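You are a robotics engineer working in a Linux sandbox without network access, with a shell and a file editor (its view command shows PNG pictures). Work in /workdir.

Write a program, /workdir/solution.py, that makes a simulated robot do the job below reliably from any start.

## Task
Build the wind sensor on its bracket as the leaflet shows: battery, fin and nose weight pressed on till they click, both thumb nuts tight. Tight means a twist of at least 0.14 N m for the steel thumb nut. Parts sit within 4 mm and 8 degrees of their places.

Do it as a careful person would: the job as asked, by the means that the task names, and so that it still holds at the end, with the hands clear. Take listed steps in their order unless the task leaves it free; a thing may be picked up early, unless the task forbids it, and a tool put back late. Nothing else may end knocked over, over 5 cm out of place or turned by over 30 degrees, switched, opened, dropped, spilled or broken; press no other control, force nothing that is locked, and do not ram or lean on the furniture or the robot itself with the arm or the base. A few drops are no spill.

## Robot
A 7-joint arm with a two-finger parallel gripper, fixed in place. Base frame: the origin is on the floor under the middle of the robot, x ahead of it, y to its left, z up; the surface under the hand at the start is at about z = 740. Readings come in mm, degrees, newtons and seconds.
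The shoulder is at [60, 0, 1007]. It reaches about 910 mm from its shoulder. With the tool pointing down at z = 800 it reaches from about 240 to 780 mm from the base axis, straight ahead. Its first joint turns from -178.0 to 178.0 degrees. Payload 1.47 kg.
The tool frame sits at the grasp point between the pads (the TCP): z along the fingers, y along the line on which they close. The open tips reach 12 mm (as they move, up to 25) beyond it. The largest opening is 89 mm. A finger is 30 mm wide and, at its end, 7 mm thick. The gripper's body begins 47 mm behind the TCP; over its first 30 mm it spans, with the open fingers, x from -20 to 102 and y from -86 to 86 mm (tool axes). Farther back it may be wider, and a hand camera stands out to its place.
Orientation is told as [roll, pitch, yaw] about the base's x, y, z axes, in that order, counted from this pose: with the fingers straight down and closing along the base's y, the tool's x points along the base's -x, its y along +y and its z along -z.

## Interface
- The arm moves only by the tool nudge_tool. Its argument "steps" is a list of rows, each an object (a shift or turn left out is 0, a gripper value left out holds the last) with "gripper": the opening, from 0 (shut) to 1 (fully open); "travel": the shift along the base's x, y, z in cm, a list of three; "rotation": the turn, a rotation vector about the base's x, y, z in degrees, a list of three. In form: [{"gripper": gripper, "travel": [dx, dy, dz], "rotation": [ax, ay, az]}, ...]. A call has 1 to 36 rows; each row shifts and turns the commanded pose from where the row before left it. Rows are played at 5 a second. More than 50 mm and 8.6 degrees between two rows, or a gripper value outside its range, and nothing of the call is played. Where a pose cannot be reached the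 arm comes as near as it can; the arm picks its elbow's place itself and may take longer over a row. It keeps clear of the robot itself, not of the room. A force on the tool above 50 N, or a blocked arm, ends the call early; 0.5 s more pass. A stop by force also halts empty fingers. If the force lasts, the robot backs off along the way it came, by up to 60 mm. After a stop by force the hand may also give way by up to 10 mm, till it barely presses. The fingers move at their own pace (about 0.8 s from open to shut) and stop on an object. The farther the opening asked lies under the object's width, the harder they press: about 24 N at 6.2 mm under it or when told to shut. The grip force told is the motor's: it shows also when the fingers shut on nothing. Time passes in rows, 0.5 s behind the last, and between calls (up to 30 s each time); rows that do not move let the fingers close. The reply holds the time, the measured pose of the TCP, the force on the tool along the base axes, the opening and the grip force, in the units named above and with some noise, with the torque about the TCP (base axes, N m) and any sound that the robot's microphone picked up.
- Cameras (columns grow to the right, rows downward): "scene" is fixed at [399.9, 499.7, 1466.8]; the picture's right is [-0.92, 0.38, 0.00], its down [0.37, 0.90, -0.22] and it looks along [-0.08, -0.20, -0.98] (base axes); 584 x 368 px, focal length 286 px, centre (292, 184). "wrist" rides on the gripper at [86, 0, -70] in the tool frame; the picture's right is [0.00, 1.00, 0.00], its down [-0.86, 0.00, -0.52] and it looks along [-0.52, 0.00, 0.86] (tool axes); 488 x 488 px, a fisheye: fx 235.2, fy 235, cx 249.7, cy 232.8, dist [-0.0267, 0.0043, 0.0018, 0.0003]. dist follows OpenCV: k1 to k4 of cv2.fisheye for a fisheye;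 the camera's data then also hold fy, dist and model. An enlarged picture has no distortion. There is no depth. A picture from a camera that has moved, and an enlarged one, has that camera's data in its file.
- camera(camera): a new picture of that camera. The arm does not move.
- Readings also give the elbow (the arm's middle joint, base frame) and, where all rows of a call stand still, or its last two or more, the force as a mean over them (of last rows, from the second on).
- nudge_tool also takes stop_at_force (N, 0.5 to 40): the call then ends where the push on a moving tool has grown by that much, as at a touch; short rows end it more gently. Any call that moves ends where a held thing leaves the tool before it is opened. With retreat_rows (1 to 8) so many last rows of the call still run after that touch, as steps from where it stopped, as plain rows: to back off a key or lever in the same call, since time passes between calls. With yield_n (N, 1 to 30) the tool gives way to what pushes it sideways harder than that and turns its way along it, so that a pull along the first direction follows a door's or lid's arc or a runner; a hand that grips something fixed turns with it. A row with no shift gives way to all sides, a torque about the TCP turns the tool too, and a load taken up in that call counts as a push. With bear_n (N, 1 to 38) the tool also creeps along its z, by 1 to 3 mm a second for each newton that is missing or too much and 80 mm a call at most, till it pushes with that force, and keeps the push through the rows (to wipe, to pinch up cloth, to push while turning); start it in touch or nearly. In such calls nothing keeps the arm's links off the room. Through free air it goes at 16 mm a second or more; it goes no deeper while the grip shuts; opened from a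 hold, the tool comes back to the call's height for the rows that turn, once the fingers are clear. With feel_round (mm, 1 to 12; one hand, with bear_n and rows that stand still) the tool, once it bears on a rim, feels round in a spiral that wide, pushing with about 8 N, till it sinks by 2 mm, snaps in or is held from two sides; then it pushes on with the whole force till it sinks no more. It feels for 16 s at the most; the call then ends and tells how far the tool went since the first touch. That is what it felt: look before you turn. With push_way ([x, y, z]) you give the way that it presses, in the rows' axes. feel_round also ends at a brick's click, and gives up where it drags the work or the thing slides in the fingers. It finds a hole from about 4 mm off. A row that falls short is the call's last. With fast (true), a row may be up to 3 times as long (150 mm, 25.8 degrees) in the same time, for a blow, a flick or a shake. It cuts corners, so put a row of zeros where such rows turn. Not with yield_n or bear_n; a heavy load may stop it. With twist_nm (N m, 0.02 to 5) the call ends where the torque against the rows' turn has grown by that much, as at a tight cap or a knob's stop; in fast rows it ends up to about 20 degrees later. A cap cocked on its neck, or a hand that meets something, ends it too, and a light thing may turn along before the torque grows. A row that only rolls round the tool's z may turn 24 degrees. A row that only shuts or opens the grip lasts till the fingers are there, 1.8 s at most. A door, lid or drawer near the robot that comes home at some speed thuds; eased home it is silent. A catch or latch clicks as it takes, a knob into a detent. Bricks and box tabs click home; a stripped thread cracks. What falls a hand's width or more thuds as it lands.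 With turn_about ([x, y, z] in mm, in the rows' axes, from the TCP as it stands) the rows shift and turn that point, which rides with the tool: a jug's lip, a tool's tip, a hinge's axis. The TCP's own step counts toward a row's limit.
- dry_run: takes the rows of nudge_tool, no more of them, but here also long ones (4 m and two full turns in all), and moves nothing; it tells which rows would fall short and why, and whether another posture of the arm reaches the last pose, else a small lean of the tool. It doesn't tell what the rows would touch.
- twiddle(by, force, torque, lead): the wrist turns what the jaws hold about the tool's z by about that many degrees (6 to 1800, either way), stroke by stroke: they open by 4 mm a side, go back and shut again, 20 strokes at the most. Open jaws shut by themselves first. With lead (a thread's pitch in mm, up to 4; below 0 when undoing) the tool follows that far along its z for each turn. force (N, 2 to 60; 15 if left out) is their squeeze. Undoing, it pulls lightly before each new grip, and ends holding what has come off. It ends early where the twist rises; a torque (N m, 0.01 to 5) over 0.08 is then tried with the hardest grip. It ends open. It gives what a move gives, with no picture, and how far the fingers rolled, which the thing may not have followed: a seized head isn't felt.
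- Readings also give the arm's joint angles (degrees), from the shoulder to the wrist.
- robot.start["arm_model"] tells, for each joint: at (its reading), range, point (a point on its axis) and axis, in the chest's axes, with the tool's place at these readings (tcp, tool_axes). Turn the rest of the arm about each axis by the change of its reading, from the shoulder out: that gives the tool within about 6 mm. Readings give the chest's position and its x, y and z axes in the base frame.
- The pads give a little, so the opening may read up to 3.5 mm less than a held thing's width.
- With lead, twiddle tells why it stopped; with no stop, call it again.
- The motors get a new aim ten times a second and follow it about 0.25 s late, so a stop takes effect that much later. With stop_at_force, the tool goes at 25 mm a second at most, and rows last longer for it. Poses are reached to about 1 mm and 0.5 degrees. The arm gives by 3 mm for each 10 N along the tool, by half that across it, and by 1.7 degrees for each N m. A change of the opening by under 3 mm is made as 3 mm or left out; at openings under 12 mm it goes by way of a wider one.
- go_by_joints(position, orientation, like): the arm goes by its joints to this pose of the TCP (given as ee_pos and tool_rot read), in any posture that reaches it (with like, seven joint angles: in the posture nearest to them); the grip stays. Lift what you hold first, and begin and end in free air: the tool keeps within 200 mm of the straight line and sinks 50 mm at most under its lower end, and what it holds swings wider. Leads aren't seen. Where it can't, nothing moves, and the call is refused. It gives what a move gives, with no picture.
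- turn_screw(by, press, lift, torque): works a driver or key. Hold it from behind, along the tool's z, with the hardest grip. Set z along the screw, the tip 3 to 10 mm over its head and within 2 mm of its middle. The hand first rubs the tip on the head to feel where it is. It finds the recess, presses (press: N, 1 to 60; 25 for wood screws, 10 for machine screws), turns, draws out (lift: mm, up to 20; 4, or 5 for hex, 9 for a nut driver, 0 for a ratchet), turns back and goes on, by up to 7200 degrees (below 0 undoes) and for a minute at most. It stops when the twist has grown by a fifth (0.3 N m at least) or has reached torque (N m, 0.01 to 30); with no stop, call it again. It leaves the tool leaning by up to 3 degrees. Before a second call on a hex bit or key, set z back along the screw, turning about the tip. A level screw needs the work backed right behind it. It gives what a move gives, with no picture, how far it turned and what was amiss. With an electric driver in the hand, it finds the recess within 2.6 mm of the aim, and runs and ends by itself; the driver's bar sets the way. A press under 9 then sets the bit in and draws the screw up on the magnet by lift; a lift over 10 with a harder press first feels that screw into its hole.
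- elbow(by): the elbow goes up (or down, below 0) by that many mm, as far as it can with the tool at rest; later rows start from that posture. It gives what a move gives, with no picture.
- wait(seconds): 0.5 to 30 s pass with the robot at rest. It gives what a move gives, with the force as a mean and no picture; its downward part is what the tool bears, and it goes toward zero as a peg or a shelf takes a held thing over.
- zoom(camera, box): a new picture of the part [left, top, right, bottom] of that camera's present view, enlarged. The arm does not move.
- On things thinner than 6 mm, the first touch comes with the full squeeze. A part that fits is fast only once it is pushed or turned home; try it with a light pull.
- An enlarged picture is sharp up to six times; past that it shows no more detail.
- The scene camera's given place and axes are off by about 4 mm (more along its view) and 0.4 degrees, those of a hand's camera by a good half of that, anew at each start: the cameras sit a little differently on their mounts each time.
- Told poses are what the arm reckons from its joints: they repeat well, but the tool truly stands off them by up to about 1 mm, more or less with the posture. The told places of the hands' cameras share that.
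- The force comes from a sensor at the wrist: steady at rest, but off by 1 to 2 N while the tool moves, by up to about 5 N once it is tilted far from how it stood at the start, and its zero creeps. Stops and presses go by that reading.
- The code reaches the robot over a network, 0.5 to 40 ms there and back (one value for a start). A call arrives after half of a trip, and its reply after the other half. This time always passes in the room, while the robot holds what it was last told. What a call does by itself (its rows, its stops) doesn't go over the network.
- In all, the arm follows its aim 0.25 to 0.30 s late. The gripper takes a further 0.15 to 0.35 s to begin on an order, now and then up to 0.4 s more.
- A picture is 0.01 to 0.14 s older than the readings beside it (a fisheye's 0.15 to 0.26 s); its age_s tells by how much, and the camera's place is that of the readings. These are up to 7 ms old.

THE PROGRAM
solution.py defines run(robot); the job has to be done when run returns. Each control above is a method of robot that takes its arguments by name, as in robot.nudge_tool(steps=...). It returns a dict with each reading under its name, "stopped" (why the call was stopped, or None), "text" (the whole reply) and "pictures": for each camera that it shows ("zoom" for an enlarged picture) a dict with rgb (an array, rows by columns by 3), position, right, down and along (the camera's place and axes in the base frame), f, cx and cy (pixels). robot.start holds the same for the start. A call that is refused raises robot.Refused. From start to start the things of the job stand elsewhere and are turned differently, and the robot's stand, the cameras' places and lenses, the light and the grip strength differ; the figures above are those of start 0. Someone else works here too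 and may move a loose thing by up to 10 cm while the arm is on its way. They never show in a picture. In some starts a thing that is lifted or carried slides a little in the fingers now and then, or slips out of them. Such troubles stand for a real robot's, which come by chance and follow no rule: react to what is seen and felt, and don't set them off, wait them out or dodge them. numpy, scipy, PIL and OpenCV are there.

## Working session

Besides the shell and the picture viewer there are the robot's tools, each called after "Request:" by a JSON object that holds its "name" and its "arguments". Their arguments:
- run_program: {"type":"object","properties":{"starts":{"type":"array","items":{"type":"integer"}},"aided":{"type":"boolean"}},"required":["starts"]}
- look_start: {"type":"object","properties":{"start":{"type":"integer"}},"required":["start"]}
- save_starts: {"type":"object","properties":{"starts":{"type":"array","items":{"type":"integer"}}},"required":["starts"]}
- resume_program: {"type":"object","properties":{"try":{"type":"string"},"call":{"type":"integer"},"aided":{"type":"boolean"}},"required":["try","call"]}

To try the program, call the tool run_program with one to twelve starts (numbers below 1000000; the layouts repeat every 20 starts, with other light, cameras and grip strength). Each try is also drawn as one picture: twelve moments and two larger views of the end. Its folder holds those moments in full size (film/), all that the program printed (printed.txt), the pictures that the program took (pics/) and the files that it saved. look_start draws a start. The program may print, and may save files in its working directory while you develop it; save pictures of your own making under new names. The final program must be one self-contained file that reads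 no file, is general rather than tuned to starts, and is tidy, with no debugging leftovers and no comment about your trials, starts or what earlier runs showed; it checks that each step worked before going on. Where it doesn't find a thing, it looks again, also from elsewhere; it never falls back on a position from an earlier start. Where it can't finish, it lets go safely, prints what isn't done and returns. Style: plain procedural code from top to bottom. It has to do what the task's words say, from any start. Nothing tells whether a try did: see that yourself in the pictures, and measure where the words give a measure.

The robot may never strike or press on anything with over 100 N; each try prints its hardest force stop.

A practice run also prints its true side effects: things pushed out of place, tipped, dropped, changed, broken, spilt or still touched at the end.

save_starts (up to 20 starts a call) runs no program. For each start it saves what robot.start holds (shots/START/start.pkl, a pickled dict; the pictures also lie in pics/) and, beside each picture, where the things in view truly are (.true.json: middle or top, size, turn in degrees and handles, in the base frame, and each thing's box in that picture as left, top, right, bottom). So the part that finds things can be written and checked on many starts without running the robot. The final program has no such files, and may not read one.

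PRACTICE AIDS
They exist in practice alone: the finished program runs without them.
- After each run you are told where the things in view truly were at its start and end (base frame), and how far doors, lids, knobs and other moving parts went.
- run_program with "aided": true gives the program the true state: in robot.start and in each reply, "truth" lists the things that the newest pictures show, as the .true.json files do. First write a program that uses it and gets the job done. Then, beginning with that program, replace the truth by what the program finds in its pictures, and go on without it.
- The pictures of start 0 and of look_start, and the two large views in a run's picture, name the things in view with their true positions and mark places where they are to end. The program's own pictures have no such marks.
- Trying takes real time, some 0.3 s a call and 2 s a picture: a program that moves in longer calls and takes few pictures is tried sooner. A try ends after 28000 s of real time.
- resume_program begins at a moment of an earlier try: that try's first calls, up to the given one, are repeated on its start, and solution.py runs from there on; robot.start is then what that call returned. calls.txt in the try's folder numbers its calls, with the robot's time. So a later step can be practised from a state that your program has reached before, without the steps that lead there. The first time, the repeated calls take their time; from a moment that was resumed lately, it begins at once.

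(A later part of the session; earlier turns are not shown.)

```bash
cd /workdir/dev; cat a_geom.py b_models.py
```

```text
"""Builds the wind sensor on its bracket, step by step as the leaflet shows.

Lengths are in mm and angles in degrees. A pose is a 4 x 4 matrix in the base frame.
Things are found by fitting edge models to the hand camera's pictures; every part is
measured again in the hand before it is fitted, and checked once it is in place.
"""
import collections
import functools
import itertools
from types import SimpleNamespace

import cv2
import numpy as np
from scipy import ndimage
from scipy.spatial.distance import cdist
from scipy.spatial.transform import Rotation

TABLE = 740.0
UP = np.array([0.0, 0.0, 1.0])


# ---------------------------------------------------------------- poses

def shift(x=0.0, y=0.0, z=0.0):
    T = np.eye(4)
    T[:3, 3] = x, y, z
    return T


def turn(x=0.0, y=0.0, z=0.0):
    """The pose that turns by this rotation vector."""
    T = np.eye(4)
    T[:3, :3] = Rotation.from_rotvec([x, y, z], degrees=True).as_matrix()
    return T


def nudged(T, v):
    """T shifted by v[:3] and turned by v[3:], both in its own axes."""
    return T @ shift(*v[:3]) @ turn(*v[3:])


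def inverse(T):
    return np.linalg.inv(T)


def apply(T, points):
    return np.asarray(points, float) @ T[:3, :3].T + T[:3, 3]


def rotvec(R):
    return Rotation.from_matrix(R[:3, :3]).as_rotvec(degrees=True)


def offset(A, B):
    """How B stands to A: shift and turn in A's axes."""
    D = inverse(A) @ B
    return np.r_[D[:3, 3], rotvec(D)]


def norm(v):
    return np.linalg.norm(v, axis=-1)


def unit(v):
    v = np.asarray(v, float)
    return v / (norm(v)[..., None] + 1e-12)


def wrap(angle, period=360.0):
    return (angle + period / 2) % period - period / 2


def heading(v):
    return np.degrees(np.arctan2(v[1], v[0]))


def yaw_of(T):
    return heading(T[:3, 0])


def lean_of(T):
    return np.degrees(np.arccos(np.clip(T[2, 2], -1, 1)))


def upright(point, yaw=0.0):
    return shift(*point) @ turn(z=yaw)


# ---------------------------------------------------------------- solids and edges

def box(x0, x1, y0, y1, z0, z1):
    """A solid is a box, cut down to a cylinder or a ball where round_in marks axes."""
    return SimpleNamespace(lo=np.array([x0, y0, z0], float), hi=np.array([x1, y1, z1], float),
                           centre=np.zeros(3), round_in=np.zeros(3), radius=0.0)


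def cylinder(radius, z0, z1, x=0.0):
    solid = box(x - radius, x + radius, -radius, radius, z0, z1)
    solid.centre, solid.round_in, solid.radius = np.array([x, 0.0, 0.0]), np.array([1.0, 1, 0]), radius
    return solid


def depth_in(solids, points):
    """How deep the points lie inside the solids (negative: their distance from them)."""
    best = np.full(points.shape[:-1], -np.inf)
    for s in solids:
        out = np.maximum(s.lo - points, points - s.hi)
        if s.radius:
            radial = norm((points - s.centre) * s.round_in) - s.radius
            out[..., 0] = radial
            if not s.round_in[2]:
                out[..., 1] = radial.clip(max=0)
        best = np.maximum(best, -norm(out.clip(min=0)) - out.max(-1).clip(max=0))
    return best


def hidden_by(solids, points, eye, slack=0.35):
    """Which points the solids hide from the eye."""
    ray = eye - points
    length = norm(ray)
    ray = unit(ray) + 1e-9
    hidden = np.zeros(len(points), bool)
    for s in solids:
        a, b = (s.lo + slack - points) / ray, (s.hi - slack - points) / ray
        near, far = np.minimum(a, b).max(1), np.maximum(a, b).min(1)
        if s.radius:
            p, d = (points - s.centre) * s.round_in, ray * s.round_in
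            dd, pd = (d * d).sum(1), (p * d).sum(1)
            root = np.sqrt((pd ** 2 - dd * ((p * p).sum(1) - (s.radius - slack) ** 2)).clip(min=0))
            near, far = np.maximum(near, (-pd - root) / dd), np.minimum(far, (-pd + root) / dd)
        hidden |= (far > near.clip(min=0) + 1e-6) & (near < length)
    return hidden


def line(a, b, step=1.5):
    """An edge is rows of a point and its tangent."""
    a, b = np.array(a, float), np.array(b, float)
    n = max(2, int(norm(b - a) / step))
    along = (np.arange(n)[:, None] + 0.5) / n
    return np.c_[a + (b - a) * along, np.tile(unit(b - a), (n, 1))]


def outline(corners, trim=0.0, step=1.5):
    corners = np.array(corners, float)
    pairs = zip(corners, np.roll(corners, -1, 0))
    return np.vstack([line(a + unit(b - a) * trim, b - unit(b - a) * trim, step) for a, b in pairs])


def rectangle(x0, x1, y0, y1, z, trim=0.5, step=1.5):
    return outline([(x0, y0, z), (x1, y0, z), (x1, y1, z), (x0, y1, z)], trim, step)


def uprights(x0, x1, y0, y1, z0, z1, step=1.5):
    return np.vstack([line((x, y, z0), (x, y, z1), step) for x in (x0, x1) for y in (y0, y1)])


def box_edges(x0, x1, y0, y1, z0, z1, trim=1.0, step=1.5):
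    return np.vstack([rectangle(x0, x1, y0, y1, z0, trim, step), rectangle(x0, x1, y0, y1, z1, trim, step),
                      uprights(x0, x1, y0, y1, z0 + trim, z1 - trim, step)])


def circle(radius, z, x=0.0, y=0.0):
    a = np.linspace(0, 2 * np.pi, int(12 + 3.2 * radius), endpoint=False)
    return np.c_[x + radius * np.cos(a), y + radius * np.sin(a), z + 0 * a, -np.sin(a), np.cos(a), 0 * a]


def moved_edge(T, edge):
    return np.c_[apply(T, edge[:, :3]), edge[:, 3:] @ T[:3, :3].T]


def silhouette(solid, eye):
    """The edge along which a round solid turns away from the eye."""
    to_eye = (eye - solid.centre) * solid.round_in
    ratio = min(solid.radius / (norm(to_eye) + 1e-9), 1.0)
    facing, spread = unit(to_eye), np.sqrt(1 - ratio ** 2)
    if solid.round_in[2]:
        u = unit(np.cross(facing, [1.0, 0.01, 0.02]))
        ring = np.eye(4)
        ring[:3] = np.c_[u, np.cross(facing, u), facing, solid.centre + facing * solid.radius * ratio]
        edge = moved_edge(ring, circle(solid.radius * spread, 0))
        return edge[((edge[:, :3] > solid.lo) & (edge[:, :3] < solid.hi - [0, 1, 0])).all(1)]
    feet = [solid.centre + solid.radius * (facing * ratio + side * spread * np.cross(UP, facing)) for side in (-1, 1)]
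    return np.vstack([line(f + UP * (solid.lo[2] + 1), f + UP * (solid.hi[2] - 1.5)) for f in feet])
from a_geom import *
# ---------------------------------------------------------------- the things

def skin(solids, step):
    """Points all over the surfaces of the solids."""
    points = []
    for s in solids:
        axes = [np.linspace(a, b, int(np.ceil((b - a) / step)) + 1) for a, b in zip(s.lo, s.hi)]
        grid = np.stack(np.meshgrid(*axes), -1).reshape(-1, 3)
        grid = grid[((grid == s.lo) | (grid == s.hi)).any(1)]
        if s.radius:
            out = (grid - s.centre) * s.round_in
            grid = grid - out * (1 - s.radius / (norm(out) + 1e-9)).clip(min=0)[:, None]
        points.append(grid)
    return np.vstack(points)


def thing(solids, edges, rounds=(), step=3.5, symmetry=360):
    """A model: its solids, its sharp edges, and the round solids whose silhouettes show."""
    return SimpleNamespace(solids=list(solids), edges=list(edges), rounds=list(rounds),
                           skin=skin(solids, step), symmetry=symmetry, rests=[np.eye(4)], riders=[])


def lowest(model, T):
    return apply(T, model.skin)[:, 2].min()


def may_lie(model, *turns):
    """Adds the ways in which a part can come to lie when it falls, the least turned first."""
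    model.rests += [shift(z=-lowest(model, T)) @ T for T in turns]


def frame_of(x, y, hole_x, hole_y, z0, z1, at=0.0):
    """Four walls round a rectangular hole."""
    return [box(at - x, at + x, -y, -hole_y, z0, z1), box(at - x, at + x, hole_y, y, z0, z1),
            box(at - x, at - hole_x, -y, y, z0, z1), box(at + hole_x, at + x, -y, y, z0, z1)]


POSTS = [cylinder(19.95, 26, 55, -120), cylinder(19.95, 26, 89, 120),
         cylinder(2.87, 56, 105.5, -120), cylinder(2.87, 90, 139.5, 120)]
BRACKET = thing(
    [box(-48, 48, -35, 35, 0, 6), cylinder(14, 6, 26), box(-102, 102, -10, 10, 26, 42), box(-23, 23, -16, 16, 26, 42)]
    + frame_of(23.3, 16.3, 19.4, 12.4, 42, 55) + POSTS,
    [rectangle(-11.1, -6.9, -4.1, 4.1, 42.05, step=0.7), rectangle(6.9, 11.1, -4.1, 4.1, 42.05, step=0.7),
     circle(2, 105.8, -120), circle(2, 139.8, 120), circle(12.54, 55.9, -120), circle(12.54, 89.9, 120),
     circle(19.97, 54.3, -120), circle(19.97, 88.3, 120), rectangle(-19.5, 19.5, -12.5, 12.5, 56),
     rectangle(-23.3, 23.3, -16.3, 16.3, 54.5, 4), rectangle(-47.7, 47.7, -34.7, 34.7, 5.7, 9, 3),
     circle(20, 26, -120), circle(20, 26, 120)], POSTS)


def round_thing(steps, circles, symmetry=0):
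    """A turned part: (radius, foot, top) of each step, and (radius, height) of each circular edge."""
    solids = [cylinder(*step) for step in steps]
    return thing(solids, [circle(*c) for c in circles], solids, symmetry=symmetry)


BATTERY = thing([box(-18, 18, -11, 11, 0, 32)], [box_edges(-17.8, 17.8, -10.8, 10.8, 0.2, 31.9, 1.5)], symmetry=180)
BEARING = round_thing([(11, 0, 21.2)], [(8.92, 22.05), (5.6, 22.05), (3.33, 21), (10.97, 21.3), (11, 0.45), (8.92, 0), (5.6, 0)])
NUT = round_thing([(13.9, 4, 15), (8, 0, 4)], [(12.92, 16), (3.92, 16), (3.3, 15.3), (13.7, 4), (7.8, 0), (4.4, 0)])
NOSE = round_thing([(10, 0, 15.5), (7.5, 15.5, 21)], [(8, 20.1), (10, 0.2), (5.5, 0), (4.3, 1.2)])
del NOSE.rounds[1]

SOCKETS = [turn(z=angle) @ shift(18.4, 0, 14) for angle in (30, 150, 270)]
SOCKET_MOUTH = [rectangle(-6.23, 6.23, -6.23, 6.23, 0, step=1), rectangle(-5.2, 5.2, -5.2, 5.2, -1, step=1)]
HUB = round_thing([(27.95, 0, 13.2), (9, 14, 27.9)], [(27.94, 13.2), (27.94, 0), (8.98, 27.45), (3.8, 28), (9, 14), (4.2, 0)], 120)
HUB.edges += [moved_edge(socket, edge) for socket in SOCKETS for edge in SOCKET_MOUTH]

VANE_ROUNDS = [cylinder(10, 0, 27.8), cylinder(10, 0, 11.8, -52), cylinder(4, 12, 23.2, -52)]
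VANE = thing(VANE_ROUNDS + [box(-43, 93, -5.8, 5.8, 0, 11.8), box(92.3, 127.8, -6.8, 6.8, 0, 15.3)],
             [circle(10, 27.8), circle(3.2, 27.8), circle(10, 11.8, -52), circle(2.8, 24.4, -52), circle(10.1, 0.2, -52),
              rectangle(97.7, 124.3, -2.25, 2.25, 15.05, step=1), rectangle(92, 128, -7, 7, 15.6, 2), rectangle(92, 128, -7, 7, 0.3, 2)]
             + [line((a, y, z), (b, y, z), 2.5) for y in (-5.95, 5.95) for z in (0.3, 11.8) for a, b in ((-43, -10), (10, 91))],
             VANE_ROUNDS)
BOSS = [(x, y, z) for x in (-12, 12) for y in (-12, 12) for z in (0, 28)]

FIN_OUTLINE = [(-18, 0), (18, 0), (30, 27), (30, 72), (12, 72)]
FIN = thing([box(-12, 12, -2, 2, -12, 0)] + [box(-18 + (z + 8) / 2.4, min(30, 18 + z / 2.25), -2, 2, z, z + 8) for z in range(0, 72, 8)],
            [outline([(x, y, z) for x, z in FIN_OUTLINE], 1) for y in (-2, 2)]
            + [line((x, -1.5, z), (x, 1.5, z), 0.25) for x, z in FIN_OUTLINE])
FIN.rests = [shift(z=17)]
FIN_STAND = thing([box(-40, 40, -25, 25, 0, 17)], [rectangle(-39.8, 39.8, -24.8, 24.8, z, 5, 2.5) for z in (0.3, 16.8)], symmetry=180)

BOWL = box(31.65, 71.65, -2.84, 17.16, -13.15, 26.85)
BOWL.centre, BOWL.round_in, BOWL.radius = np.array([51.65, -2.84, 6.85]), np.ones(3), 19.82
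RIM = shift(*BOWL.centre) @ turn(x=90)
CUP = thing([box(-5.9, 5.9, -5.9, 5.9, 0, 13.2), box(-5, 5, -5, 5, -10.8, 0), box(6, 33, -2.5, 2.5, 4, 9.8), BOWL],
            [box_edges(-5.76, 5.76, -5.83, 5.83, 0.1, 13.12, step=1), uprights(-5, 5, -5, 5, -8.5, -0.5, 1),
             rectangle(-3.8, 3.8, -3.8, 3.8, -10.87, step=1), rectangle(-5, 5, -5, 5, -9.7, step=1),
             moved_edge(RIM, circle(20, 0)), moved_edge(RIM, circle(18.33, 0))]
            + [line((7, y, z), (31, y, z)) for y in (-2.5, 2.5) for z in (4, 9.8)], [BOWL])
CUP.rests = [shift(z=8) @ turn(y=-10.5) @ turn(x=-90) @ shift(-33, -5.5, -7)]
CUP_STAND = thing([box(-95, 95, -38, 38, 0, 5), box(-95, 95, -38, -8, 0, 20), box(-95, 95, -1, 5, 0, 24.5)],
                  [rectangle(-95, 95, -38, 38, 4.7, 5, 4), rectangle(-95, 95, -38, -8, 20, 5, 4), rectangle(-95, 95, -1, 5, 24.5, 1, 4)]
                  + [rectangle(x - 5.3, x + 5.3, -28.3, -17.7, 20) for x in (-64.7, -4.7, 55.3)], step=5)

SIDE, OTHER_SIDE, HEAD = turn(x=90), turn(x=-90), turn(x=180)
may_lie(BATTERY, SIDE, turn(y=90), HEAD)
may_lie(BEARING, SIDE)
may_lie(NUT, SIDE, HEAD)
may_lie(NOSE, SIDE, turn(x=167))
may_lie(HUB, SIDE, turn(x=143), HEAD)
may_lie(VANE, turn(y=1.3) @ SIDE, turn(y=1.3) @ OTHER_SIDE)
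may_lie(FIN, turn(y=-112.6), SIDE, OTHER_SIDE)
may_lie(CUP, turn(y=2.3) @ SIDE)

AXLES = {"hub": (-120, 0, 68), "vane": (120, 0, 102)}
ROTOR = thing([cylinder(91, 0, 41)], [], step=6)
SENSOR = thing([cylinder(91, 0, 1, -120), box(-120, 250, -20, 20, 0, 1)], [], step=15)

BOARD = shift(0, -96.5, 4.2) @ turn(x=60.2)
LEAFLET = thing([box(-210, 210, -96, 96, 0, 10)] + [box(-210, 210, -99 + 14.6 * k, 96, 0, 25.5 * (k + 1)) for k in range(10)],
                [moved_edge(BOARD, rectangle(-210.4, 210.4, 0, 293.6, 0, step=6))], step=20)


def tip_of(opening):
    """How far the fingertips reach beyond the TCP: they swing on links."""
    return np.sqrt(55.0 ** 2 - (opening / 2 - 9) ** 2) - 29.6


@functools.cache
def hand_solids(opening):
    tip, half = tip_of(opening), opening / 2
    solids = [box(-27, 27, -52, 52, -100, -77), box(-37, 37, -52, 52, -190, -100), box(70, 108, -17, 17, -100, -64),
              box(30, 80, -7, 7, -125, -85), box(-56, -30, -19, 19, -122, -81), box(-20.5, 20.5, -52, 52, -100, -47)]
    for x, y0, y1, z0, z1 in ((15, half, half + 6.5, tip - 40, tip), (8.5, half + 6, half + 13.5, tip - 42, tip - 9),
                              (15, half + 2, half + 19, tip - 53, tip - 39), (15, half / 2, half + 30, -60, tip - 52),
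                              (8, half, 53 + 0.39 * opening, -90, -34 - 0.2 * opening)):
        solids += [box(-x, x, y0, y1, z0, z1), box(-x, x, -y1, -y0, z0, z1)]
    return solids
```

```bash
cd /workdir/dev; cat c_fit.py
```

```text
from b_models import *
# ---------------------------------------------------------------- fitting models to pictures

def project(view, points):
    """Pixel places of points of the base frame."""
    p = (np.asarray(points, float) - view.pose[:3, 3]) @ view.pose[:3, :3]
    if view.fisheye is None:
        return view.middle + view.f * p[..., :2] / p[..., 2:].clip(min=1.0)
    r = norm(p[..., :2]) + 1e-9
    a = np.arctan2(r, p[..., 2])
    bent = a * (1 + sum(k * a ** (2 * i + 2) for i, k in enumerate(view.fisheye)))
    return view.middle + view.f * p[..., :2] * (bent / r)[..., None]


def inside(view, pixels, margin=2.0):
    rows, columns = view.rgb.shape[:2]
    return ((pixels > margin) & (pixels < np.array([columns, rows]) - 1 - margin)).all(-1)


def sample(image, pixels):
    flat = pixels.reshape(-1, 2).astype(np.float32)
    padded = np.zeros((-(-len(flat) // 512) * 512 + 512, 2), np.float32)
    padded[:len(flat)] = flat
    values = cv2.remap(image, padded.reshape(-1, 512, 2), None, cv2.INTER_LINEAR, borderMode=cv2.BORDER_REPLICATE)
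    return values.reshape(len(padded), -1)[:len(flat)].reshape(*pixels.shape[:-1], -1)


def make_view(picture):
    """A picture with its camera; blockers are the (solids, pose) of the hand as it stood."""
    told = np.eye(4)
    told[:3, :3] = Rotation.from_matrix(np.c_[picture["right"], picture["down"], picture["along"]]).as_matrix()
    told[:3, 3] = picture["position"]
    rgb = np.asarray(picture["rgb"], np.float32)
    return SimpleNamespace(rgb=rgb, tone=np.sqrt(cv2.GaussianBlur(rgb, (0, 0), 0.8) + 6), told=told,
                           pose=told, f=picture["f"], middle=np.array([picture["cx"], picture["cy"]]) - 0.5,
                           fisheye=picture["dist"] if picture.get("model") == "fisheye" else None,
                           blockers=[])


def seen(view, points, others=()):
    """Which points of the base frame are in the picture and not behind the hand or the others."""
    eye = view.pose[:3, 3]
    ok = inside(view, project(view, points)) & ((points - eye) @ view.pose[:3, 2] > 10)
    for solids, T in list(others) + view.blockers:
        back = inverse(T)
        ok[ok] = ~hidden_by(solids, apply(back, points[ok]), apply(back, eye), slack=-0.3)
    return ok


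def visible_edges(model, T, view, others=()):
    """The edges that show of a model at T and of its riders, which are pairs of a model and its place on this one."""
    eye = apply(inverse(T), view.pose[:3, 3])
    edges = np.vstack(model.edges + [silhouette(s, eye) for s in model.rounds])
    edges = edges[~hidden_by(model.solids, edges[:, :3], eye)]
    edges = edges[norm(np.cross(edges[:, 3:], unit(eye - edges[:, :3]))) > 0.15]
    edges = edges[seen(view, apply(T, edges[:, :3]), [*others, *((m.solids, T @ place) for m, place in model.riders)])]
    return np.vstack([edges] + [moved_edge(place, visible_edges(m, T @ place, view, [*others, (model.solids, T)]))
                                for m, place in model.riders])


def edge_normals(view, T, edges):
    """Pixel places, unit normals and pixels per mm of model edges."""
    points = apply(T, edges[:, :3])
    pixels = project(view, points)
    tangent = unit(project(view, apply(T, edges[:, :3] + 0.2 * edges[:, 3:])) - pixels)
    away = points - view.pose[:3, 3]
    scale = view.f / (away @ view.pose[:3, 2] if view.fisheye is None else norm(away))
    return pixels, tangent @ [[0, 1], [-1, 0]], scale


def edge_matches(model, T, view, reach, others=()):
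    """For each visible edge point, the three strongest steps of colour across it within reach."""
    edges = visible_edges(model, T, view, others)
    if len(edges) < 4:
        return None
    pixels, normal, scale = edge_normals(view, T, edges)
    half = int(max(3, reach * np.median(scale))) + 2
    across = np.arange(-half, half + 1.0)
    spots = pixels[:, None] + across[:, None] * normal[:, None]
    side = (normal @ [[0, 1], [-1, 0]])[:, None] * np.clip(0.5 * np.median(scale), 0.7, 2.5)
    profile = sum(sample(view.tone, spots + k * side) for k in (-1, -0.5, 0, 0.5, 1)) / 5
    slope = norm(profile[:, 2:] - profile[:, :-2]) * inside(view, spots[:, 1:-1], 1)
    a, b, c = slope[:, :-2], slope[:, 1:-1], slope[:, 2:]
    peaks = np.where((b >= a) & (b > c), b, 0)
    place = across[2:-2] + (0.5 * (a - c) / (a - 2 * b + c - 1e-6)).clip(-0.5, 0.5)
    best = np.argsort(-peaks, 1)[:, :3]
    strength = np.take_along_axis(peaks, best, 1)
    return SimpleNamespace(view=view, points=edges[:, :3], normal=normal, scale=scale,
                           targets=(pixels * normal).sum(1)[:, None] + np.take_along_axis(place, best, 1),
                           strength=(strength - 0.12).clip(min=0) / (strength + 0.35))


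def edge_errors(match, T, camera=None):
    """Distances in mm from the model's edge points to their candidate steps."""
    view = match.view if camera is None else SimpleNamespace(**{**vars(match.view), "pose": camera})
    across = (project(view, apply(T, match.points)) * match.normal).sum(1)
    return (match.targets - across[:, None]) / match.scale[:, None]


def settle(errors, strength, spread, start, width):
    """Robust least squares: errors(v) gives candidates' errors, spread is each parameter's prior."""
    v, free = start.copy(), np.flatnonzero(spread > 0)
    base = errors(start)
    slopes = np.stack([(base - errors(start + 0.01 * np.eye(len(v))[i]))[:, 0] / 0.01 for i in free], 1)
    rows = np.arange(len(base))
    for narrow in (1.0, 1.0, 0.8, 0.6, 0.5, 0.5):
        error = base - (slopes @ (v - start)[free])[:, None]
        weight = strength / (1 + (error / (width * narrow)) ** 2) ** 2
        pick = weight.argmax(1)
        error, weight = error[rows, pick], weight[rows, pick] / (0.25 + 0.5 * width) ** 2
        normal = (slopes * weight[:, None]).T @ slopes + np.diag(spread[free] ** -2.0)
        v[free] += np.linalg.solve(normal, slopes.T @ (weight * error) - v[free] / spread[free] ** 2)
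    return v


def fit(model, guess, views, spread, reach=3.0, others=(), about=np.eye(4), squeezed=None, axle=None):
    """The pose near the guess at which the model's edges lie on the pictures' edges.

    spread tells how far each shift and turn may be off, in the axes of the frame about, which rides
    on the model. A thing squeezed by a tool at some pose gives a little between its fingers; one on
    an axle is expected upright at that point. Also tells the share of the visible edge points that
    found support, and their number.
    """
    expected = (guess if axle is None else upright(axle, yaw_of(guess))) @ about

    def placed(u):
        return nudged(expected, u[:6]) @ inverse(about)

    def drawn(u):
        if squeezed is None:
            return placed(u)
        return squeezed @ np.diag([1, 0.96 + u[6] / 100, 1, 1]) @ inverse(squeezed) @ placed(u)

    spread, v = np.r_[spread, squeezed is not None], np.r_[offset(expected, guess @ about), 0]
    for width in (reach, reach * 0.6, max(0.8, reach * 0.3), 0.7, 0.5):
        matches = [m for m in (edge_matches(model, drawn(v), view, 1.5 * width, others) for view in views) if m]
        if not matches:
            return SimpleNamespace(pose=guess, support=0.0, count=0)
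        strength = np.vstack([m.strength for m in matches])
        errors = lambda u: np.vstack([edge_errors(m, drawn(u)) for m in matches])
        v = settle(errors, strength, spread, v, width)
    blur = np.concatenate([np.maximum(0.45, 0.8 / m.scale) for m in matches])[:, None]
    support = ((abs(errors(v)) < blur) * (strength / 0.3).clip(max=1)).max(1)
    return SimpleNamespace(pose=placed(v), support=support.mean(), count=len(support))


def slide(model, T, view, reach, others, ways):
    """Tries all shifts of a pose along two ways, within reach; gives the best score of its edges and that pose."""
    edges = visible_edges(model, T, view, others)
    if len(edges) < 12:
        return 0.0, T
    edges = edges[::1 + len(edges) // 160]
    pixels, normal, scale = edge_normals(view, T, edges)
    slopes = np.stack([project(view, apply(T, edges[:, :3]) + way) - pixels for way in ways], -1)
    steps = np.arange(-reach, reach + 0.1, 1.25)
    shifts = np.array(list(itertools.product(steps, steps)))
    spots, across = pixels + (slopes @ shifts.T).transpose(2, 0, 1), normal * np.maximum(scale, 1.3)[:, None]
    step = norm(sample(view.tone, spots + across) - sample(view.tone, spots - across))
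    score = (step / (step + 0.8)).mean(1)
    return score.max(), shift(*shifts[score.argmax()] @ ways) @ T


def distinct(model, poses, most):
    """The first few of these poses that differ from each other."""
    kept = []
    for T in poses:
        if len(kept) < most and all(norm(apply(T, model.skin) - apply(other, model.skin)).max() > 4 for other in kept):
            kept.append(T)
    return kept


def search(model, guesses, views, spread, reach, others=(), ways=np.eye(3)[:2], **options):
    """Like fit, but from many rough guesses, each of which may be off by reach."""
    slid = sorted((slide(model, T, views[0], reach, others, ways) for T in guesses), key=lambda pair: -pair[0])
    fits = [fit(model, T, views, spread, 2.5, others, **options) for T in distinct(model, [T for _, T in slid], 4)]
    return max(fits, key=lambda found: found.support)


def calibrate(model, guess, views, others=()):
    """How the camera sits on its mount, and the pose of a fixed thing seen from several sides."""
    spread, v = np.array([3, 3, 3, 0.4, 0.4, 0.4, 5, 5, 0.02, 0, 0, 2]), np.zeros(12)
    for width in (4.0, 3.0, 2.0, 1.2, 0.8, 0.6, 0.5):
        for view in views:
            view.pose = nudged(view.told, v[:6])
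        matches = [m for m in (edge_matches(model, nudged(guess, v[6:]), view, 1.5 * width, others)
                               for view in views) if m]
        errors = lambda u: np.vstack([edge_errors(m, nudged(guess, u[6:]), nudged(m.view.told, u[:6]))
                                      for m in matches])
        v = settle(errors, np.vstack([m.strength for m in matches]), spread, v, width)
    for view in views:
        view.pose = nudged(view.told, v[:6])
    return nudged(np.eye(4), v[:6]), nudged(guess, v[6:])
```

```bash
cd /workdir/dev; cat d_arm.py e_hand.py
```

```text
from c_fit import *
# ---------------------------------------------------------------- the arm

FULL_OPENING = 88.8
SWING = 115.0  # the first joint stays short of the mast behind the shoulder
MAST = np.array([-105.0, 168.0])
POINTING_DOWN = turn(y=180)
ROLLS = np.arange(-170.0, 171.0, 4.0)
DETOURS = [([], 0, 0), ([0.5], 10, 112), ([0.5], -5, 112), ([0.25, 0.75], 0, 112), ([0, 0.5, 1], -12, 108)]
CAMERA = shift(85.7, 0, -70) @ turn(y=-31.15) @ turn(z=90)

arm = SimpleNamespace(robot=None, pose=None, joints=None, opening=FULL_OPENING, reply=None, mount=np.eye(4),
                      held=None, in_hand=None, width=None, clicks=0, at_rest=False, idle_force=np.zeros(3))
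world = {}


class Trouble(Exception):
    """A step went wrong in a way that another try may put right."""


def note(reply):
    arm.reply, arm.joints, arm.opening = reply, np.array(reply["joint angles"], float), reply["width"]
    arm.clicks += any(word in str(reply.get("heard")) for word in ("snap", "click"))
    arm.pose, arm.at_rest = shift(*reply["ee_pos"]), False
    arm.pose[:3, :3] = Rotation.from_euler("xyz", reply["tool_rot"], degrees=True).as_matrix() @ POINTING_DOWN[:3, :3]
    return reply


def learn_arm(robot):
    """Reads the arm's links from its model, as they stand with all joints at zero."""
    arm.robot = robot
    note(robot.start)
    model, chest = robot.start["arm_model"], shift(*robot.start["chest position"])
    chest[:3, :3] = np.array(robot.start["chest axes"]).T
    arm.zero, arm.limits = np.array(model["at"]), np.array(model["range"]).T
    arm.limits[:, 0] = arm.limits[:, 0].clip(-SWING, SWING)
    arm.points, arm.axes = apply(chest, model["point"]), unit(np.array(model["axis"]) @ chest[:3, :3].T)
    arm.start = arm.aim = arm.pose
    arm.shoulder = arm.points[0]
    T, points, axes = forward(np.zeros(7))
    arm.upper, arm.fore = points[3] - points[1], points[5] - points[3]
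    unrolled = Rotation.from_rotvec(-ROLLS[:, None] * UP, degrees=True)
    arm.wrist, arm.hinge = unrolled.apply(apply(inverse(T), points[5])), unrolled.apply(axes[5] @ T[:3, :3])
    arm.lens = make_view(robot.start["pictures"]["wrist"])


def forward(joints):
    """The tool's pose, and a point and the axis of each joint."""
    turns = Rotation.from_rotvec(arm.axes * (joints - arm.zero)[:, None], degrees=True).as_matrix()
    T, points, axes = np.eye(4), np.zeros((7, 3)), np.zeros((7, 3))
    for i in range(7):
        points[i], axes[i] = apply(T, arm.points[i]), T[:3, :3] @ arm.axes[i]
        T[:3, :3] = T[:3, :3] @ turns[i]
        T[:3, 3] = points[i] - T[:3, :3] @ arm.points[i]
    return T @ arm.start, points, axes


def postures(T, stretch=0.996):
    """The joint angles, with the elbow upright and the wrist bent, that give this pose; the least twisted come first.

    Each roll of the last joint puts the wrist somewhere; it counts where the wrist's hinge
    then stands square to the forearm.
    """
    wrist, hinge = apply(T, arm.wrist) - arm.shoulder, arm.hinge @ T[:3, :3].T
    a, b, c = norm(arm.upper), norm(arm.fore), norm(wrist)
    if c.min() > stretch * (a + b):
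        return []
    swing, slope = np.arctan2(wrist[:, 1], wrist[:, 0]), np.arctan2(norm(wrist[:, :2]), wrist[:, 2])
    upper = slope - np.arccos(((a * a + c * c - b * b) / (2 * a * c)).clip(-1, 1)) - np.arctan2(*arm.upper[::2])
    fore = slope + np.arccos(((b * b + c * c - a * a) / (2 * b * c)).clip(-1, 1)) - np.arctan2(*arm.fore[::2])
    along = np.c_[np.sin(fore) * np.cos(swing), np.sin(fore) * np.sin(swing), np.cos(fore)]
    side = np.c_[-np.sin(swing), np.cos(swing), 0 * swing]
    twist = np.arctan2((np.cross(side, hinge) * along).sum(1), (side * hinge).sum(1))
    bend = np.arctan2((np.cross(along, T[:3, 2]) * hinge).sum(1), along @ T[:3, 2])
    table = np.c_[np.degrees(np.c_[swing, upper, 0 * swing, fore - upper, twist, bend]), ROLLS]
    miss, found = (along * hinge).sum(1), []
    for i in np.flatnonzero((miss[:-1] > 0) != (miss[1:] > 0)):
        share = miss[i] / (miss[i] - miss[i + 1])
        joints = wrap(table[i] + share * wrap(table[i + 1] - table[i]))
        within = (joints > arm.limits[0] + 4).all() and (joints < arm.limits[1] - 4).all() and abs(joints[5]) > 12
        if within and c[i] + share * (c[i + 1] - c[i]) < stretch * (a + b):
            found.append(joints)
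    return sorted(found, key=twistedness)


def twistedness(joints):
    return abs(joints[4]) / 90 + max(0, 22 - joints[5]) / 6 + (joints[6] / 130) ** 4


def azimuth(point):
    return heading(np.asarray(point) - arm.shoulder)


def reach_of(point):
    return norm((np.asarray(point) - arm.shoulder)[:2])


def tool_pose(point, yaw, lean=0.0, toward=0.0):
    """The tool at a point with its camera on the side away from yaw, its tip leaning toward a heading."""
    axis = np.array([np.sin(np.radians(toward)), -np.cos(np.radians(toward)), 0])
    return shift(*point) @ turn(*axis * lean) @ turn(z=yaw) @ POINTING_DOWN


def obstacles(*ignored):
    points = [apply(item.pose, item.model.skin) for name, item in world.items() if name not in ignored + (arm.held,)]
    return np.vstack(points + [np.zeros((1, 3))])


@functools.cache
def hand_corners(opening):
    return np.array([corner for s in hand_solids(opening) for corner in itertools.product(*zip(s.lo, s.hi))])


def hand_height(T, opening):
    """How far the hand's lowest point is over the table."""
    return (hand_corners(opening) @ T[2, :3]).min() + T[2, 3] - TABLE


def clearance(T, joints, opening, points, load=None):
    """The least distance from the hand, the wrist and a load to the points and the table, whose height is well known."""
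    solids = hand_solids(opening)
    local = apply(inverse(T), points)
    near = local[(abs(local - [25, 0, -80]) < [110, 110, 130]).all(1)]
    near[:, 1] = abs(near[:, 1])
    gaps = [25.0, -depth_in([s for s in solids if s.hi[1] > 0], near).max(initial=-25), 3 * hand_height(T, opening)]
    if load:
        model = world[load].model
        local = apply(inverse(arm.in_hand), local)
        gaps.append(-depth_in(model.solids, local[norm(local) < norm(model.skin).max() + 25]).max(initial=-25))
        gaps.append(lowest(model, T @ arm.in_hand) - TABLE)
    _, at, _ = forward(joints)
    flange = apply(T, [0, 0, -200])
    centres = np.array([flange, (flange + at[5]) / 2] + [at[5] + share * (at[3] - at[5]) for share in (0, 0.25, 0.5)])
    return min(*gaps, cdist(centres, points).min() - 58, centres[:, 2].min() - TABLE - 58, norm(at[3, :2] - MAST) - 100)


def rows_through(poses, opening=None):
    rows, last = [], arm.aim
    for T in poses:
        rows.append({"travel": ((T[:3, 3] - last[:3, 3]) / 10).tolist(),
                     "rotation": rotvec(T[:3, :3] @ last[:3, :3].T).tolist()})
        if opening is not None:
            rows[-1]["gripper"] = float(np.clip(opening / FULL_OPENING, 0, 1))
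        last = T
    return rows


def between(A, B, step=25.0, swing=6.0):
    """Poses along the straight way from A to B."""
    v = offset(A, B)
    n = int(np.ceil(max(norm(v[:3]) / step, norm(v[3:]) / swing, 1e-3)))
    return [nudged(A, v * k / n) for k in range(1, n + 1)]


def play(poses, opening=None, **options):
    """Moves through the poses. Rows add to the commanded pose, which is never far from the measured one."""
    rows = rows_through(poses, opening)
    for first in range(0, len(rows), 36):
        reply = note(arm.robot.nudge_tool(steps=rows[first:first + 36], **options))
        if reply["stopped"]:
            break
    lag = offset(arm.pose, poses[-1]).reshape(2, 3) * (not reply["stopped"] and "bear_n" not in options)
    arm.aim = nudged(arm.pose, (unit(lag) * np.minimum(norm(lag), [0.6, 0.4])[:, None]).ravel())
    return reply


def come_to_rest():
    """Pictures lag behind the readings, so the arm has to stand still before one is taken."""
    if not arm.at_rest:
        arm.idle_force = note(arm.robot.wait(seconds=0.6))["wrist_force"]
        arm.at_rest = True


def go_straight(T, step=25.0):
    if stopped := play(between(arm.aim, T, step))["stopped"]:
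        raise Trouble(f"stopped on the way ({stopped})")


def keeps_clear(way, points, room, ends):
    """Whether a way, as pairs of a pose and joint angles, has this much room; near the ends it may be tighter."""
    for T, joints in way or []:
        wanted = min([room] + [gap - 1 + 0.1 * max(0, norm(T[:3, 3] - end) - 30) for end, gap in ends])
        if clearance(T, joints, arm.opening, points, arm.held) < wanted:
            return False
    return bool(way)


def way_through(A, joints, poses):
    """The way from A through these poses; None where the arm can't follow it smoothly."""
    way = [(A, joints)]
    for T in poses:
        joints = min(postures(T, 0.999), key=lambda other: abs(other - way[-1][1]).max(), default=None)
        if joints is None or abs(joints - way[-1][1]).max() > (25 if way[1:] else 45):
            return None
        way.append((T, joints))
    return way


def straight_way(A, joints, B):
    return way_through(A, joints, between(A, B, 12, 4))


def joint_way(a, b):
    """The way of a move by the joints; None where the robot wouldn't take it as it is."""
    share = np.linspace(0, 1, int(abs((b - a) / [1.5, 1.5, 2, 1.5, 3, 3, 6]).max()) + 2)
    way = [(forward(joints)[0], joints) for joints in a + share[:, None] * (b - a)]
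    path = np.array([T[:3, 3] for T, _ in way])
    chord = path[0] + share[:, None] * (path[-1] - path[0])
    return way if norm(path - chord).max() < 170 and path[:, 2].min() > min(path[0, 2], path[-1, 2]) - 40 else None


def exits(T, joints, is_clear):
    """Ways from a pose up into more room, each higher than the last, as legs that go straight or by the joints."""
    sideways = [apply(turn(z=azimuth(T[:3, 3]) + angle), [1, 0, 0]) for angle in (180, 135, -135, 90, -90, 45, -45, 0)]
    directions = [UP, -T[:3, 2]] + [UP + slant * side for slant in (0.35, 0.9) for side in sideways]
    found = [("straight", [(T, joints)])]
    for lift in (50, 110, 190):
        rise = np.clip(860 + lift - T[2, 3], 0, lift)
        legs = itertools.chain(
            (("straight", straight_way(T, joints, shift(*rise * way) @ T)) for way in directions),
            (("joints", joint_way(joints, joints + rise / 12 * np.array([aside, -1 - bend / 2, 0, bend, 0, 0, 0])))
             for bend, aside in itertools.product((0, 1, 2), (0, -0.5, 0.5))))
        found += itertools.islice((leg for leg in legs if is_clear(leg[1])), int(rise > 5))
    return found


def ways_to(T, points, room):
    """Clear ways from here to T, simplest first, as lists of legs."""
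    v, goals = offset(arm.pose, T), postures(T, 0.999)
    gaps = [clearance(T, goal, arm.opening, points, arm.held) for goal in goals]
    ends = [(arm.pose[:3, 3], clearance(arm.pose, arm.joints, arm.opening, points, arm.held)),
            (T[:3, 3], max(gaps + [0.0]))]
    is_clear = lambda way: keeps_clear(way, points, room, ends)
    if norm(v[:3]) < 130 and norm(v[3:]) < 30 and is_clear(straight_way(arm.pose, arm.joints, T)):
        yield [("straight", straight_way(arm.pose, arm.joints, T))]
    outs = exits(arm.pose, arm.joints, is_clear)
    for goal in (goal for goal, gap in zip(goals, gaps) if gap > ends[1][1] - 1):
        pairs = sorted(itertools.product(outs, exits(T, goal, is_clear)), key=lambda pair: len(pair[0][1] + pair[1][1]))
        for detour, (out, (kind, back)) in itertools.product(DETOURS, pairs):
            stops = stops_between(out[1][-1][1], back[-1][1], *detour)
            legs = [joint_way(*pair) for pair in zip(stops, stops[1:])]
            if all(legs) and all(map(is_clear, legs)):
                yield [out] + [("joints", leg) for leg in legs] + [(kind, back[::-1])]


def stops_between(a, b, shares, upper, elbow):
    """Postures from a to b; those in between have the hand drawn in and held high."""
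    stops = [a + share * (b - a) for share in shares]
    for stop in stops:
        stop[1:4] = upper, 0, elbow
        stop[5] = np.clip(stop[5], -25, 25) if abs(b[4] - a[4]) > 60 else stop[5]
    return [a, *stops, b]


def follow(kind, way, halvings=2):
    """Goes along one leg. What the robot refuses to take by its joints is taken in halves, or felt along row by row."""
    T, joints = way[-1]
    if abs(offset(way[0][0], T)).max() < 0.01:
        return
    if kind == "straight":
        return go_straight(T)
    angles = Rotation.from_matrix((T @ inverse(POINTING_DOWN))[:3, :3]).as_euler("xyz", degrees=True)
    try:
        reply = note(arm.robot.go_by_joints(position=T[:3, 3].tolist(), orientation=angles.tolist(), like=joints.tolist()))
        arm.aim = arm.pose if reply["stopped"] else T
    except arm.robot.Refused:
        if halvings and len(way) > 6:
            half = max(range(len(way) // 3, 2 * len(way) // 3 + 1), key=lambda i: abs(way[i][1][5]))
            follow(kind, way[:half + 1], halvings - 1)
            return follow(kind, way[half:], halvings - 1)
        reply = play([pose for (A, _), (B, _) in zip(way, way[1:]) for pose in between(A, B)], stop_at_force=15)
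    if reply["stopped"]:
        raise Trouble(f"stopped on the way ({reply['stopped']})")


def travel(T):
    """Goes to T through free air."""
    points = obstacles()
    legs = next((legs for room in (16, 5, 1.5) for legs in ways_to(T, points, room)), None)
    if legs is None:
        raise Trouble("no free way for the hand")
    for kind, way in legs:
        follow(kind, way)
    if norm(arm.pose[:3, 3] - T[:3, 3]) > 5:
        raise Trouble("the arm falls short")


# ---------------------------------------------------------------- looking

def hand_view(picture):
    """A view from the hand camera, tied to the tool's pose and corrected for how the camera sits."""
    view = make_view(picture)
    view.tool = view.pose @ inverse(CAMERA)
    view.tool[:3, 3] = arm.pose[:3, 3]
    view.told = view.tool @ CAMERA
    view.pose = view.told @ arm.mount
    view.blockers = [(fingers(arm.opening), view.tool)]
    return view


def fingers(opening):
    """The solids of the hand that show in its camera."""
    return hand_solids(opening)[5:]


def snap(points, margin=8.0):
    """An enlarged picture from the hand camera that takes in these points."""
    come_to_rest()
    arm.lens.pose = arm.pose @ CAMERA
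    points = np.atleast_2d(points)
    pixels = project(arm.lens, points)
    half = np.ptp(pixels, axis=0).max() / 2 + margin * arm.lens.f / norm(points - arm.lens.pose[:3, 3]).min()
    half = np.clip(half, 28, 150)
    middle = np.clip((pixels.min(0) + pixels.max(0)) / 2, half + 10, 478 - half)
    reply = arm.robot.zoom(camera="wrist", box=[int(round(v)) for v in np.r_[middle - half, middle + half]])
    view = hand_view(reply["pictures"]["zoom"])
    keep_view(view, reply)  # DBG
    return view


def looking_at(point, yaw, distance, lean=0.0, toward=0.0, slant=22.0):
    """The tool pose that has the point at this distance from the camera, slant degrees off the tool's z."""
    T = tool_pose(point, yaw, lean, toward)
    sight = np.array([-np.sin(np.radians(slant)), 0, np.cos(np.radians(slant))])
    return T @ shift(*-(CAMERA[:3, 3] + distance * sight))
from d_arm import *
# ---------------------------------------------------------------- measuring things

STANDING = (2, 2, 0.7, 0, 0, 4)
LOOSE = (3, 3, 3, 4, 4, 4)
HELD = (1.5, 1.5, 1.5, 4, 4, 4)
EDGE_ON = (0.3, 0.5, 0.5, 0.5, 0.5, 0.5)
SEEN, CLEARLY_SEEN = 0.6, 0.88


def kind_of(name):
    return name.rstrip(" 123")


def riders_of(base):
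    """The parts that turn with the hub or the vane."""
    return [name for name, item in world.items() if item.base == base != "bracket"]


def others_than(*names):
    return [(item.model.solids, item.pose) for name, item in world.items() if name not in names]


def in_sight(points, T, *names):
    """The share of these points, on the named things, that nothing hides from the camera of a tool at T."""
    arm.lens.pose = T @ CAMERA
    near = [(solids, pose) for solids, pose in others_than(arm.held, *names) if norm(pose[:3, 3] - points[0]) < 330]
    return seen(arm.lens, points, near).mean()


def body_of(name):
    """Some points all over a thing."""
    item = world[name]
    return apply(item.pose, item.model.skin[::1 + len(item.model.skin) // 30])


def put(name, pose):
    """Notes where a thing is now, with what rides on it."""
    for rider in riders_of(name):
        world[rider].pose = pose @ inverse(world[name].pose) @ world[rider].pose
    world[name].pose = pose


def carry_along():
    if arm.held:
        put(arm.held, arm.pose @ arm.in_hand)


def picture_of(name, margin=6.0):
    come_to_rest()
    carry_along()
    item = world[name]
    return snap(apply(item.pose, item.model.skin), margin)


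def pivoted(T, frame, axis, angles):
    """The poses that T takes when it is turned by these angles about an axis of a frame."""
    return [frame @ turn(**{axis: angle}) @ inverse(frame) @ T for angle in angles]


def turns(frame, axis, angles):
    return pivoted(np.eye(4), frame, axis, angles)


def rest_of(model, T):
    """Of the ways in which a thing can rest, the number of the one nearest to a pose."""
    return int(np.argmax([rest[2, :3] @ T[2, :3] for rest in model.rests]))


def has_fallen(name):
    return rest_of(world[name].model, world[name].pose) > 0


def level_frame(model, rest):
    """The frame in the middle of a model that is level when it rests like this."""
    return shift(*model.skin.mean(0)) @ turn(*-rotvec(rest))


def measure(name, views, spread, turnings=([np.eye(4)],), reach=8.0, enough=CLEARLY_SEEN, ways=np.eye(3)[:2], fewest=0, **options):
    """Fits a thing to views; tells whether it was seen. While the fit is poor, searches through one turning after the other.

    A turning is a list of moves to try on the thing, in its own axes.
    """
    item, firm = world[name], [rider for rider in riders_of(name) if rider != "fin"]
    others = others_than(name, *firm)
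    riders = [(world[rider].model, inverse(item.pose) @ world[rider].pose) for rider in firm]
    model = SimpleNamespace(**{**vars(item.model), "riders": riders})
    best = fit(model, item.pose, views, spread, 3.0, others, **options)
    for moves in turnings:
        if best.support < enough:
            guesses = [start @ move for start in (best.pose, item.pose) for move in moves]
            found = search(model, guesses, views, spread, reach, others, ways, **options)
            best = found if (found.support - best.support) * found.count > 6 else best
    say('measure', name, views[0].n, offset(item.pose, best.pose), 'support %.2f' % best.support, best.count)  # DBG
    was_seen = best.support > SEEN and best.count >= fewest
    if was_seen:
        put(name, best.pose)
    return was_seen


def label_side(T, view):
    """Which end of a battery at T has the lettering: 1 for its top, -1 for its bottom, 0 if the view doesn't tell."""
    for side, z in ((1, 32), (-1, 0)):
        points = apply(T, np.mgrid[-13:13:27j, -4:4:9j, z:z + 1].reshape(3, -1).T)
        if side * T[:3, 2] @ unit(view.pose[:3, 3] - points[0]) > 0.25 and seen(view, points).mean() > 0.9:
            blue, white = np.percentile(sample(view.rgb, project(view, points))[:, 0] + 8, (30, 92))
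            return side if white > 1.45 * blue else -side
    return 0


def right_way_up(model, T, view):
    return T @ shift(z=32) @ HEAD if model is BATTERY and label_side(T, view) < 0 else T


def measure_on_table(name):
    item, view = world[name], picture_of(name)
    level = level_frame(item.model, item.model.rests[rest_of(item.model, item.pose)])
    spread = STANDING if lean_of(item.pose @ level) < 0.01 and item.model is not CUP else LOOSE
    seen_there = measure(name, [view], spread, [turns(level, "z", range(-12, 13, 3))], about=level)
    item.pose = right_way_up(item.model, item.pose, view)
    return seen_there


def measure_in_hand():
    """Finds how the held part sits between the fingers now."""
    item, views = world[arm.held], [picture_of(arm.held)]
    pads = inverse(item.pose) @ arm.pose @ shift(z=tip_of(arm.opening) - 5)
    turnings = [turns(pads, "y", range(-30, 31, 3))]
    if item.model is CUP:
        turnings += [turns(shift(*BOWL.centre), axis, range(-24, 25, 3)) for axis in "yxzy"]
    if item.model is VANE:
        turnings += [turns(np.eye(4), "z", np.arange(-21, 22, 1.5)), turns(pads, "y", np.arange(-21, 22, 1.5))]
        views.append(snap(apply(item.pose, BOSS)))
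    spread, enough = (EDGE_ON, SEEN) if item.model is FIN and arm.width < 10 else (HELD, CLEARLY_SEEN)
    if not (arm.opening > arm.width / 2 and measure(arm.held, views, spread, turnings, 8, enough, arm.pose[:3, [0, 2]].T, about=pads,
                                                    squeezed=views[0].tool if item.model is CUP else None)):
        raise Trouble(f"the {arm.held} isn't seen in the hand")
    arm.in_hand = inverse(arm.pose) @ item.pose


def measure_base(base, focus=None, any_way=False):
    """Measures the bracket, or the hub or the vane with what rides on it, from where the hand is."""
    item, middle = world[base], shift(z=14)
    views = [] if focus is None else [snap(apply(item.pose, focus), 6)]
    if base == "bracket":
        return measure(base, views, (2, 2, 0.5, 0, 0, 0), reach=4, enough=0.75)
    fine, length = (1, 128) if base == "vane" else (3, 28)
    turnings = [[turn(z=yaw) @ nod for yaw in range(-span, span + 1, fine) for nod in turns(middle, "y", nods)]
                for span, nods in [(3, range(-6, 7, 2)), (30, (-3, 0, 3))] + any_way * [(180, [0])]]
    whole = snap(item.pose[:3, 3], length + 14) if any_way else picture_of(base, 14)
    from_above = unit(whole.pose[:3, 3] - item.pose[:3, 3])[2] > 0.4
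    return measure(base, [whole] + views, (0.8, 0.8, 0.6, 1, 1.5, 3 if from_above else 0.3), turnings[:3 * from_above], 1.25, 0.75,
                   fewest=100 * (base == "vane"), about=middle, axle=apply(world["bracket"].pose, AXLES[base]))


# ---------------------------------------------------------------- taking and leaving

def set_grip(opening):
    return play([arm.aim], opening)


def feel_to(T, force, step=2.0):
    """Goes straight toward T until it pushes with this force; gives the distance that is left."""
    play(between(arm.aim, T, step, 2), stop_at_force=force)
    return norm(arm.pose[:3, 3] - T[:3, 3])


def bear_down(force, rows=8, at=None, **options):
    """Pushes down with a force. The arm gives sideways under it, so the tool may be brought back to a pose."""
    return play([arm.aim if at is None else at] * rows, bear_n=float(np.clip(force + arm.idle_force[2], 1, 38)),
                push_way=[0, 0, -1], **options)


def hover(name, grip):
    set_grip(grip.opening)
    travel(world[name].pose @ grip.tool @ shift(z=-40))


def take_hold(name, grip):
    """From just over a thing, goes down to it and shuts the fingers on it."""
    goal = world[name].pose @ grip.tool
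    go_straight(goal @ shift(z=-28))
    if feel_to(goal, 6, 4) > 3:
        go_straight(goal @ shift(z=-40), 10)
        raise Trouble(f"the fingers met something on the way to the {name}")
    if arm.reply["stopped"]:
        go_straight(shift(z=1) @ arm.aim)
    arm.width = grip.width
    set_grip(0)
    if not max(2, grip.width - 5) < arm.opening < grip.width + 3 + 0.5 * abs(grip.askew):
        let_go()
        raise Trouble(f"the fingers missed the {name}")


def start_carrying(name, grip):
    arm.held, arm.in_hand = name, inverse(arm.pose) @ world[name].pose @ grip.tool @ inverse(grip.shut)


def let_go():
    carry_along()
    set_grip(max(arm.width, arm.opening) + 10)
    arm.held = arm.width = None
    feel_to(arm.aim @ shift(z=-40), 15, 8)
```

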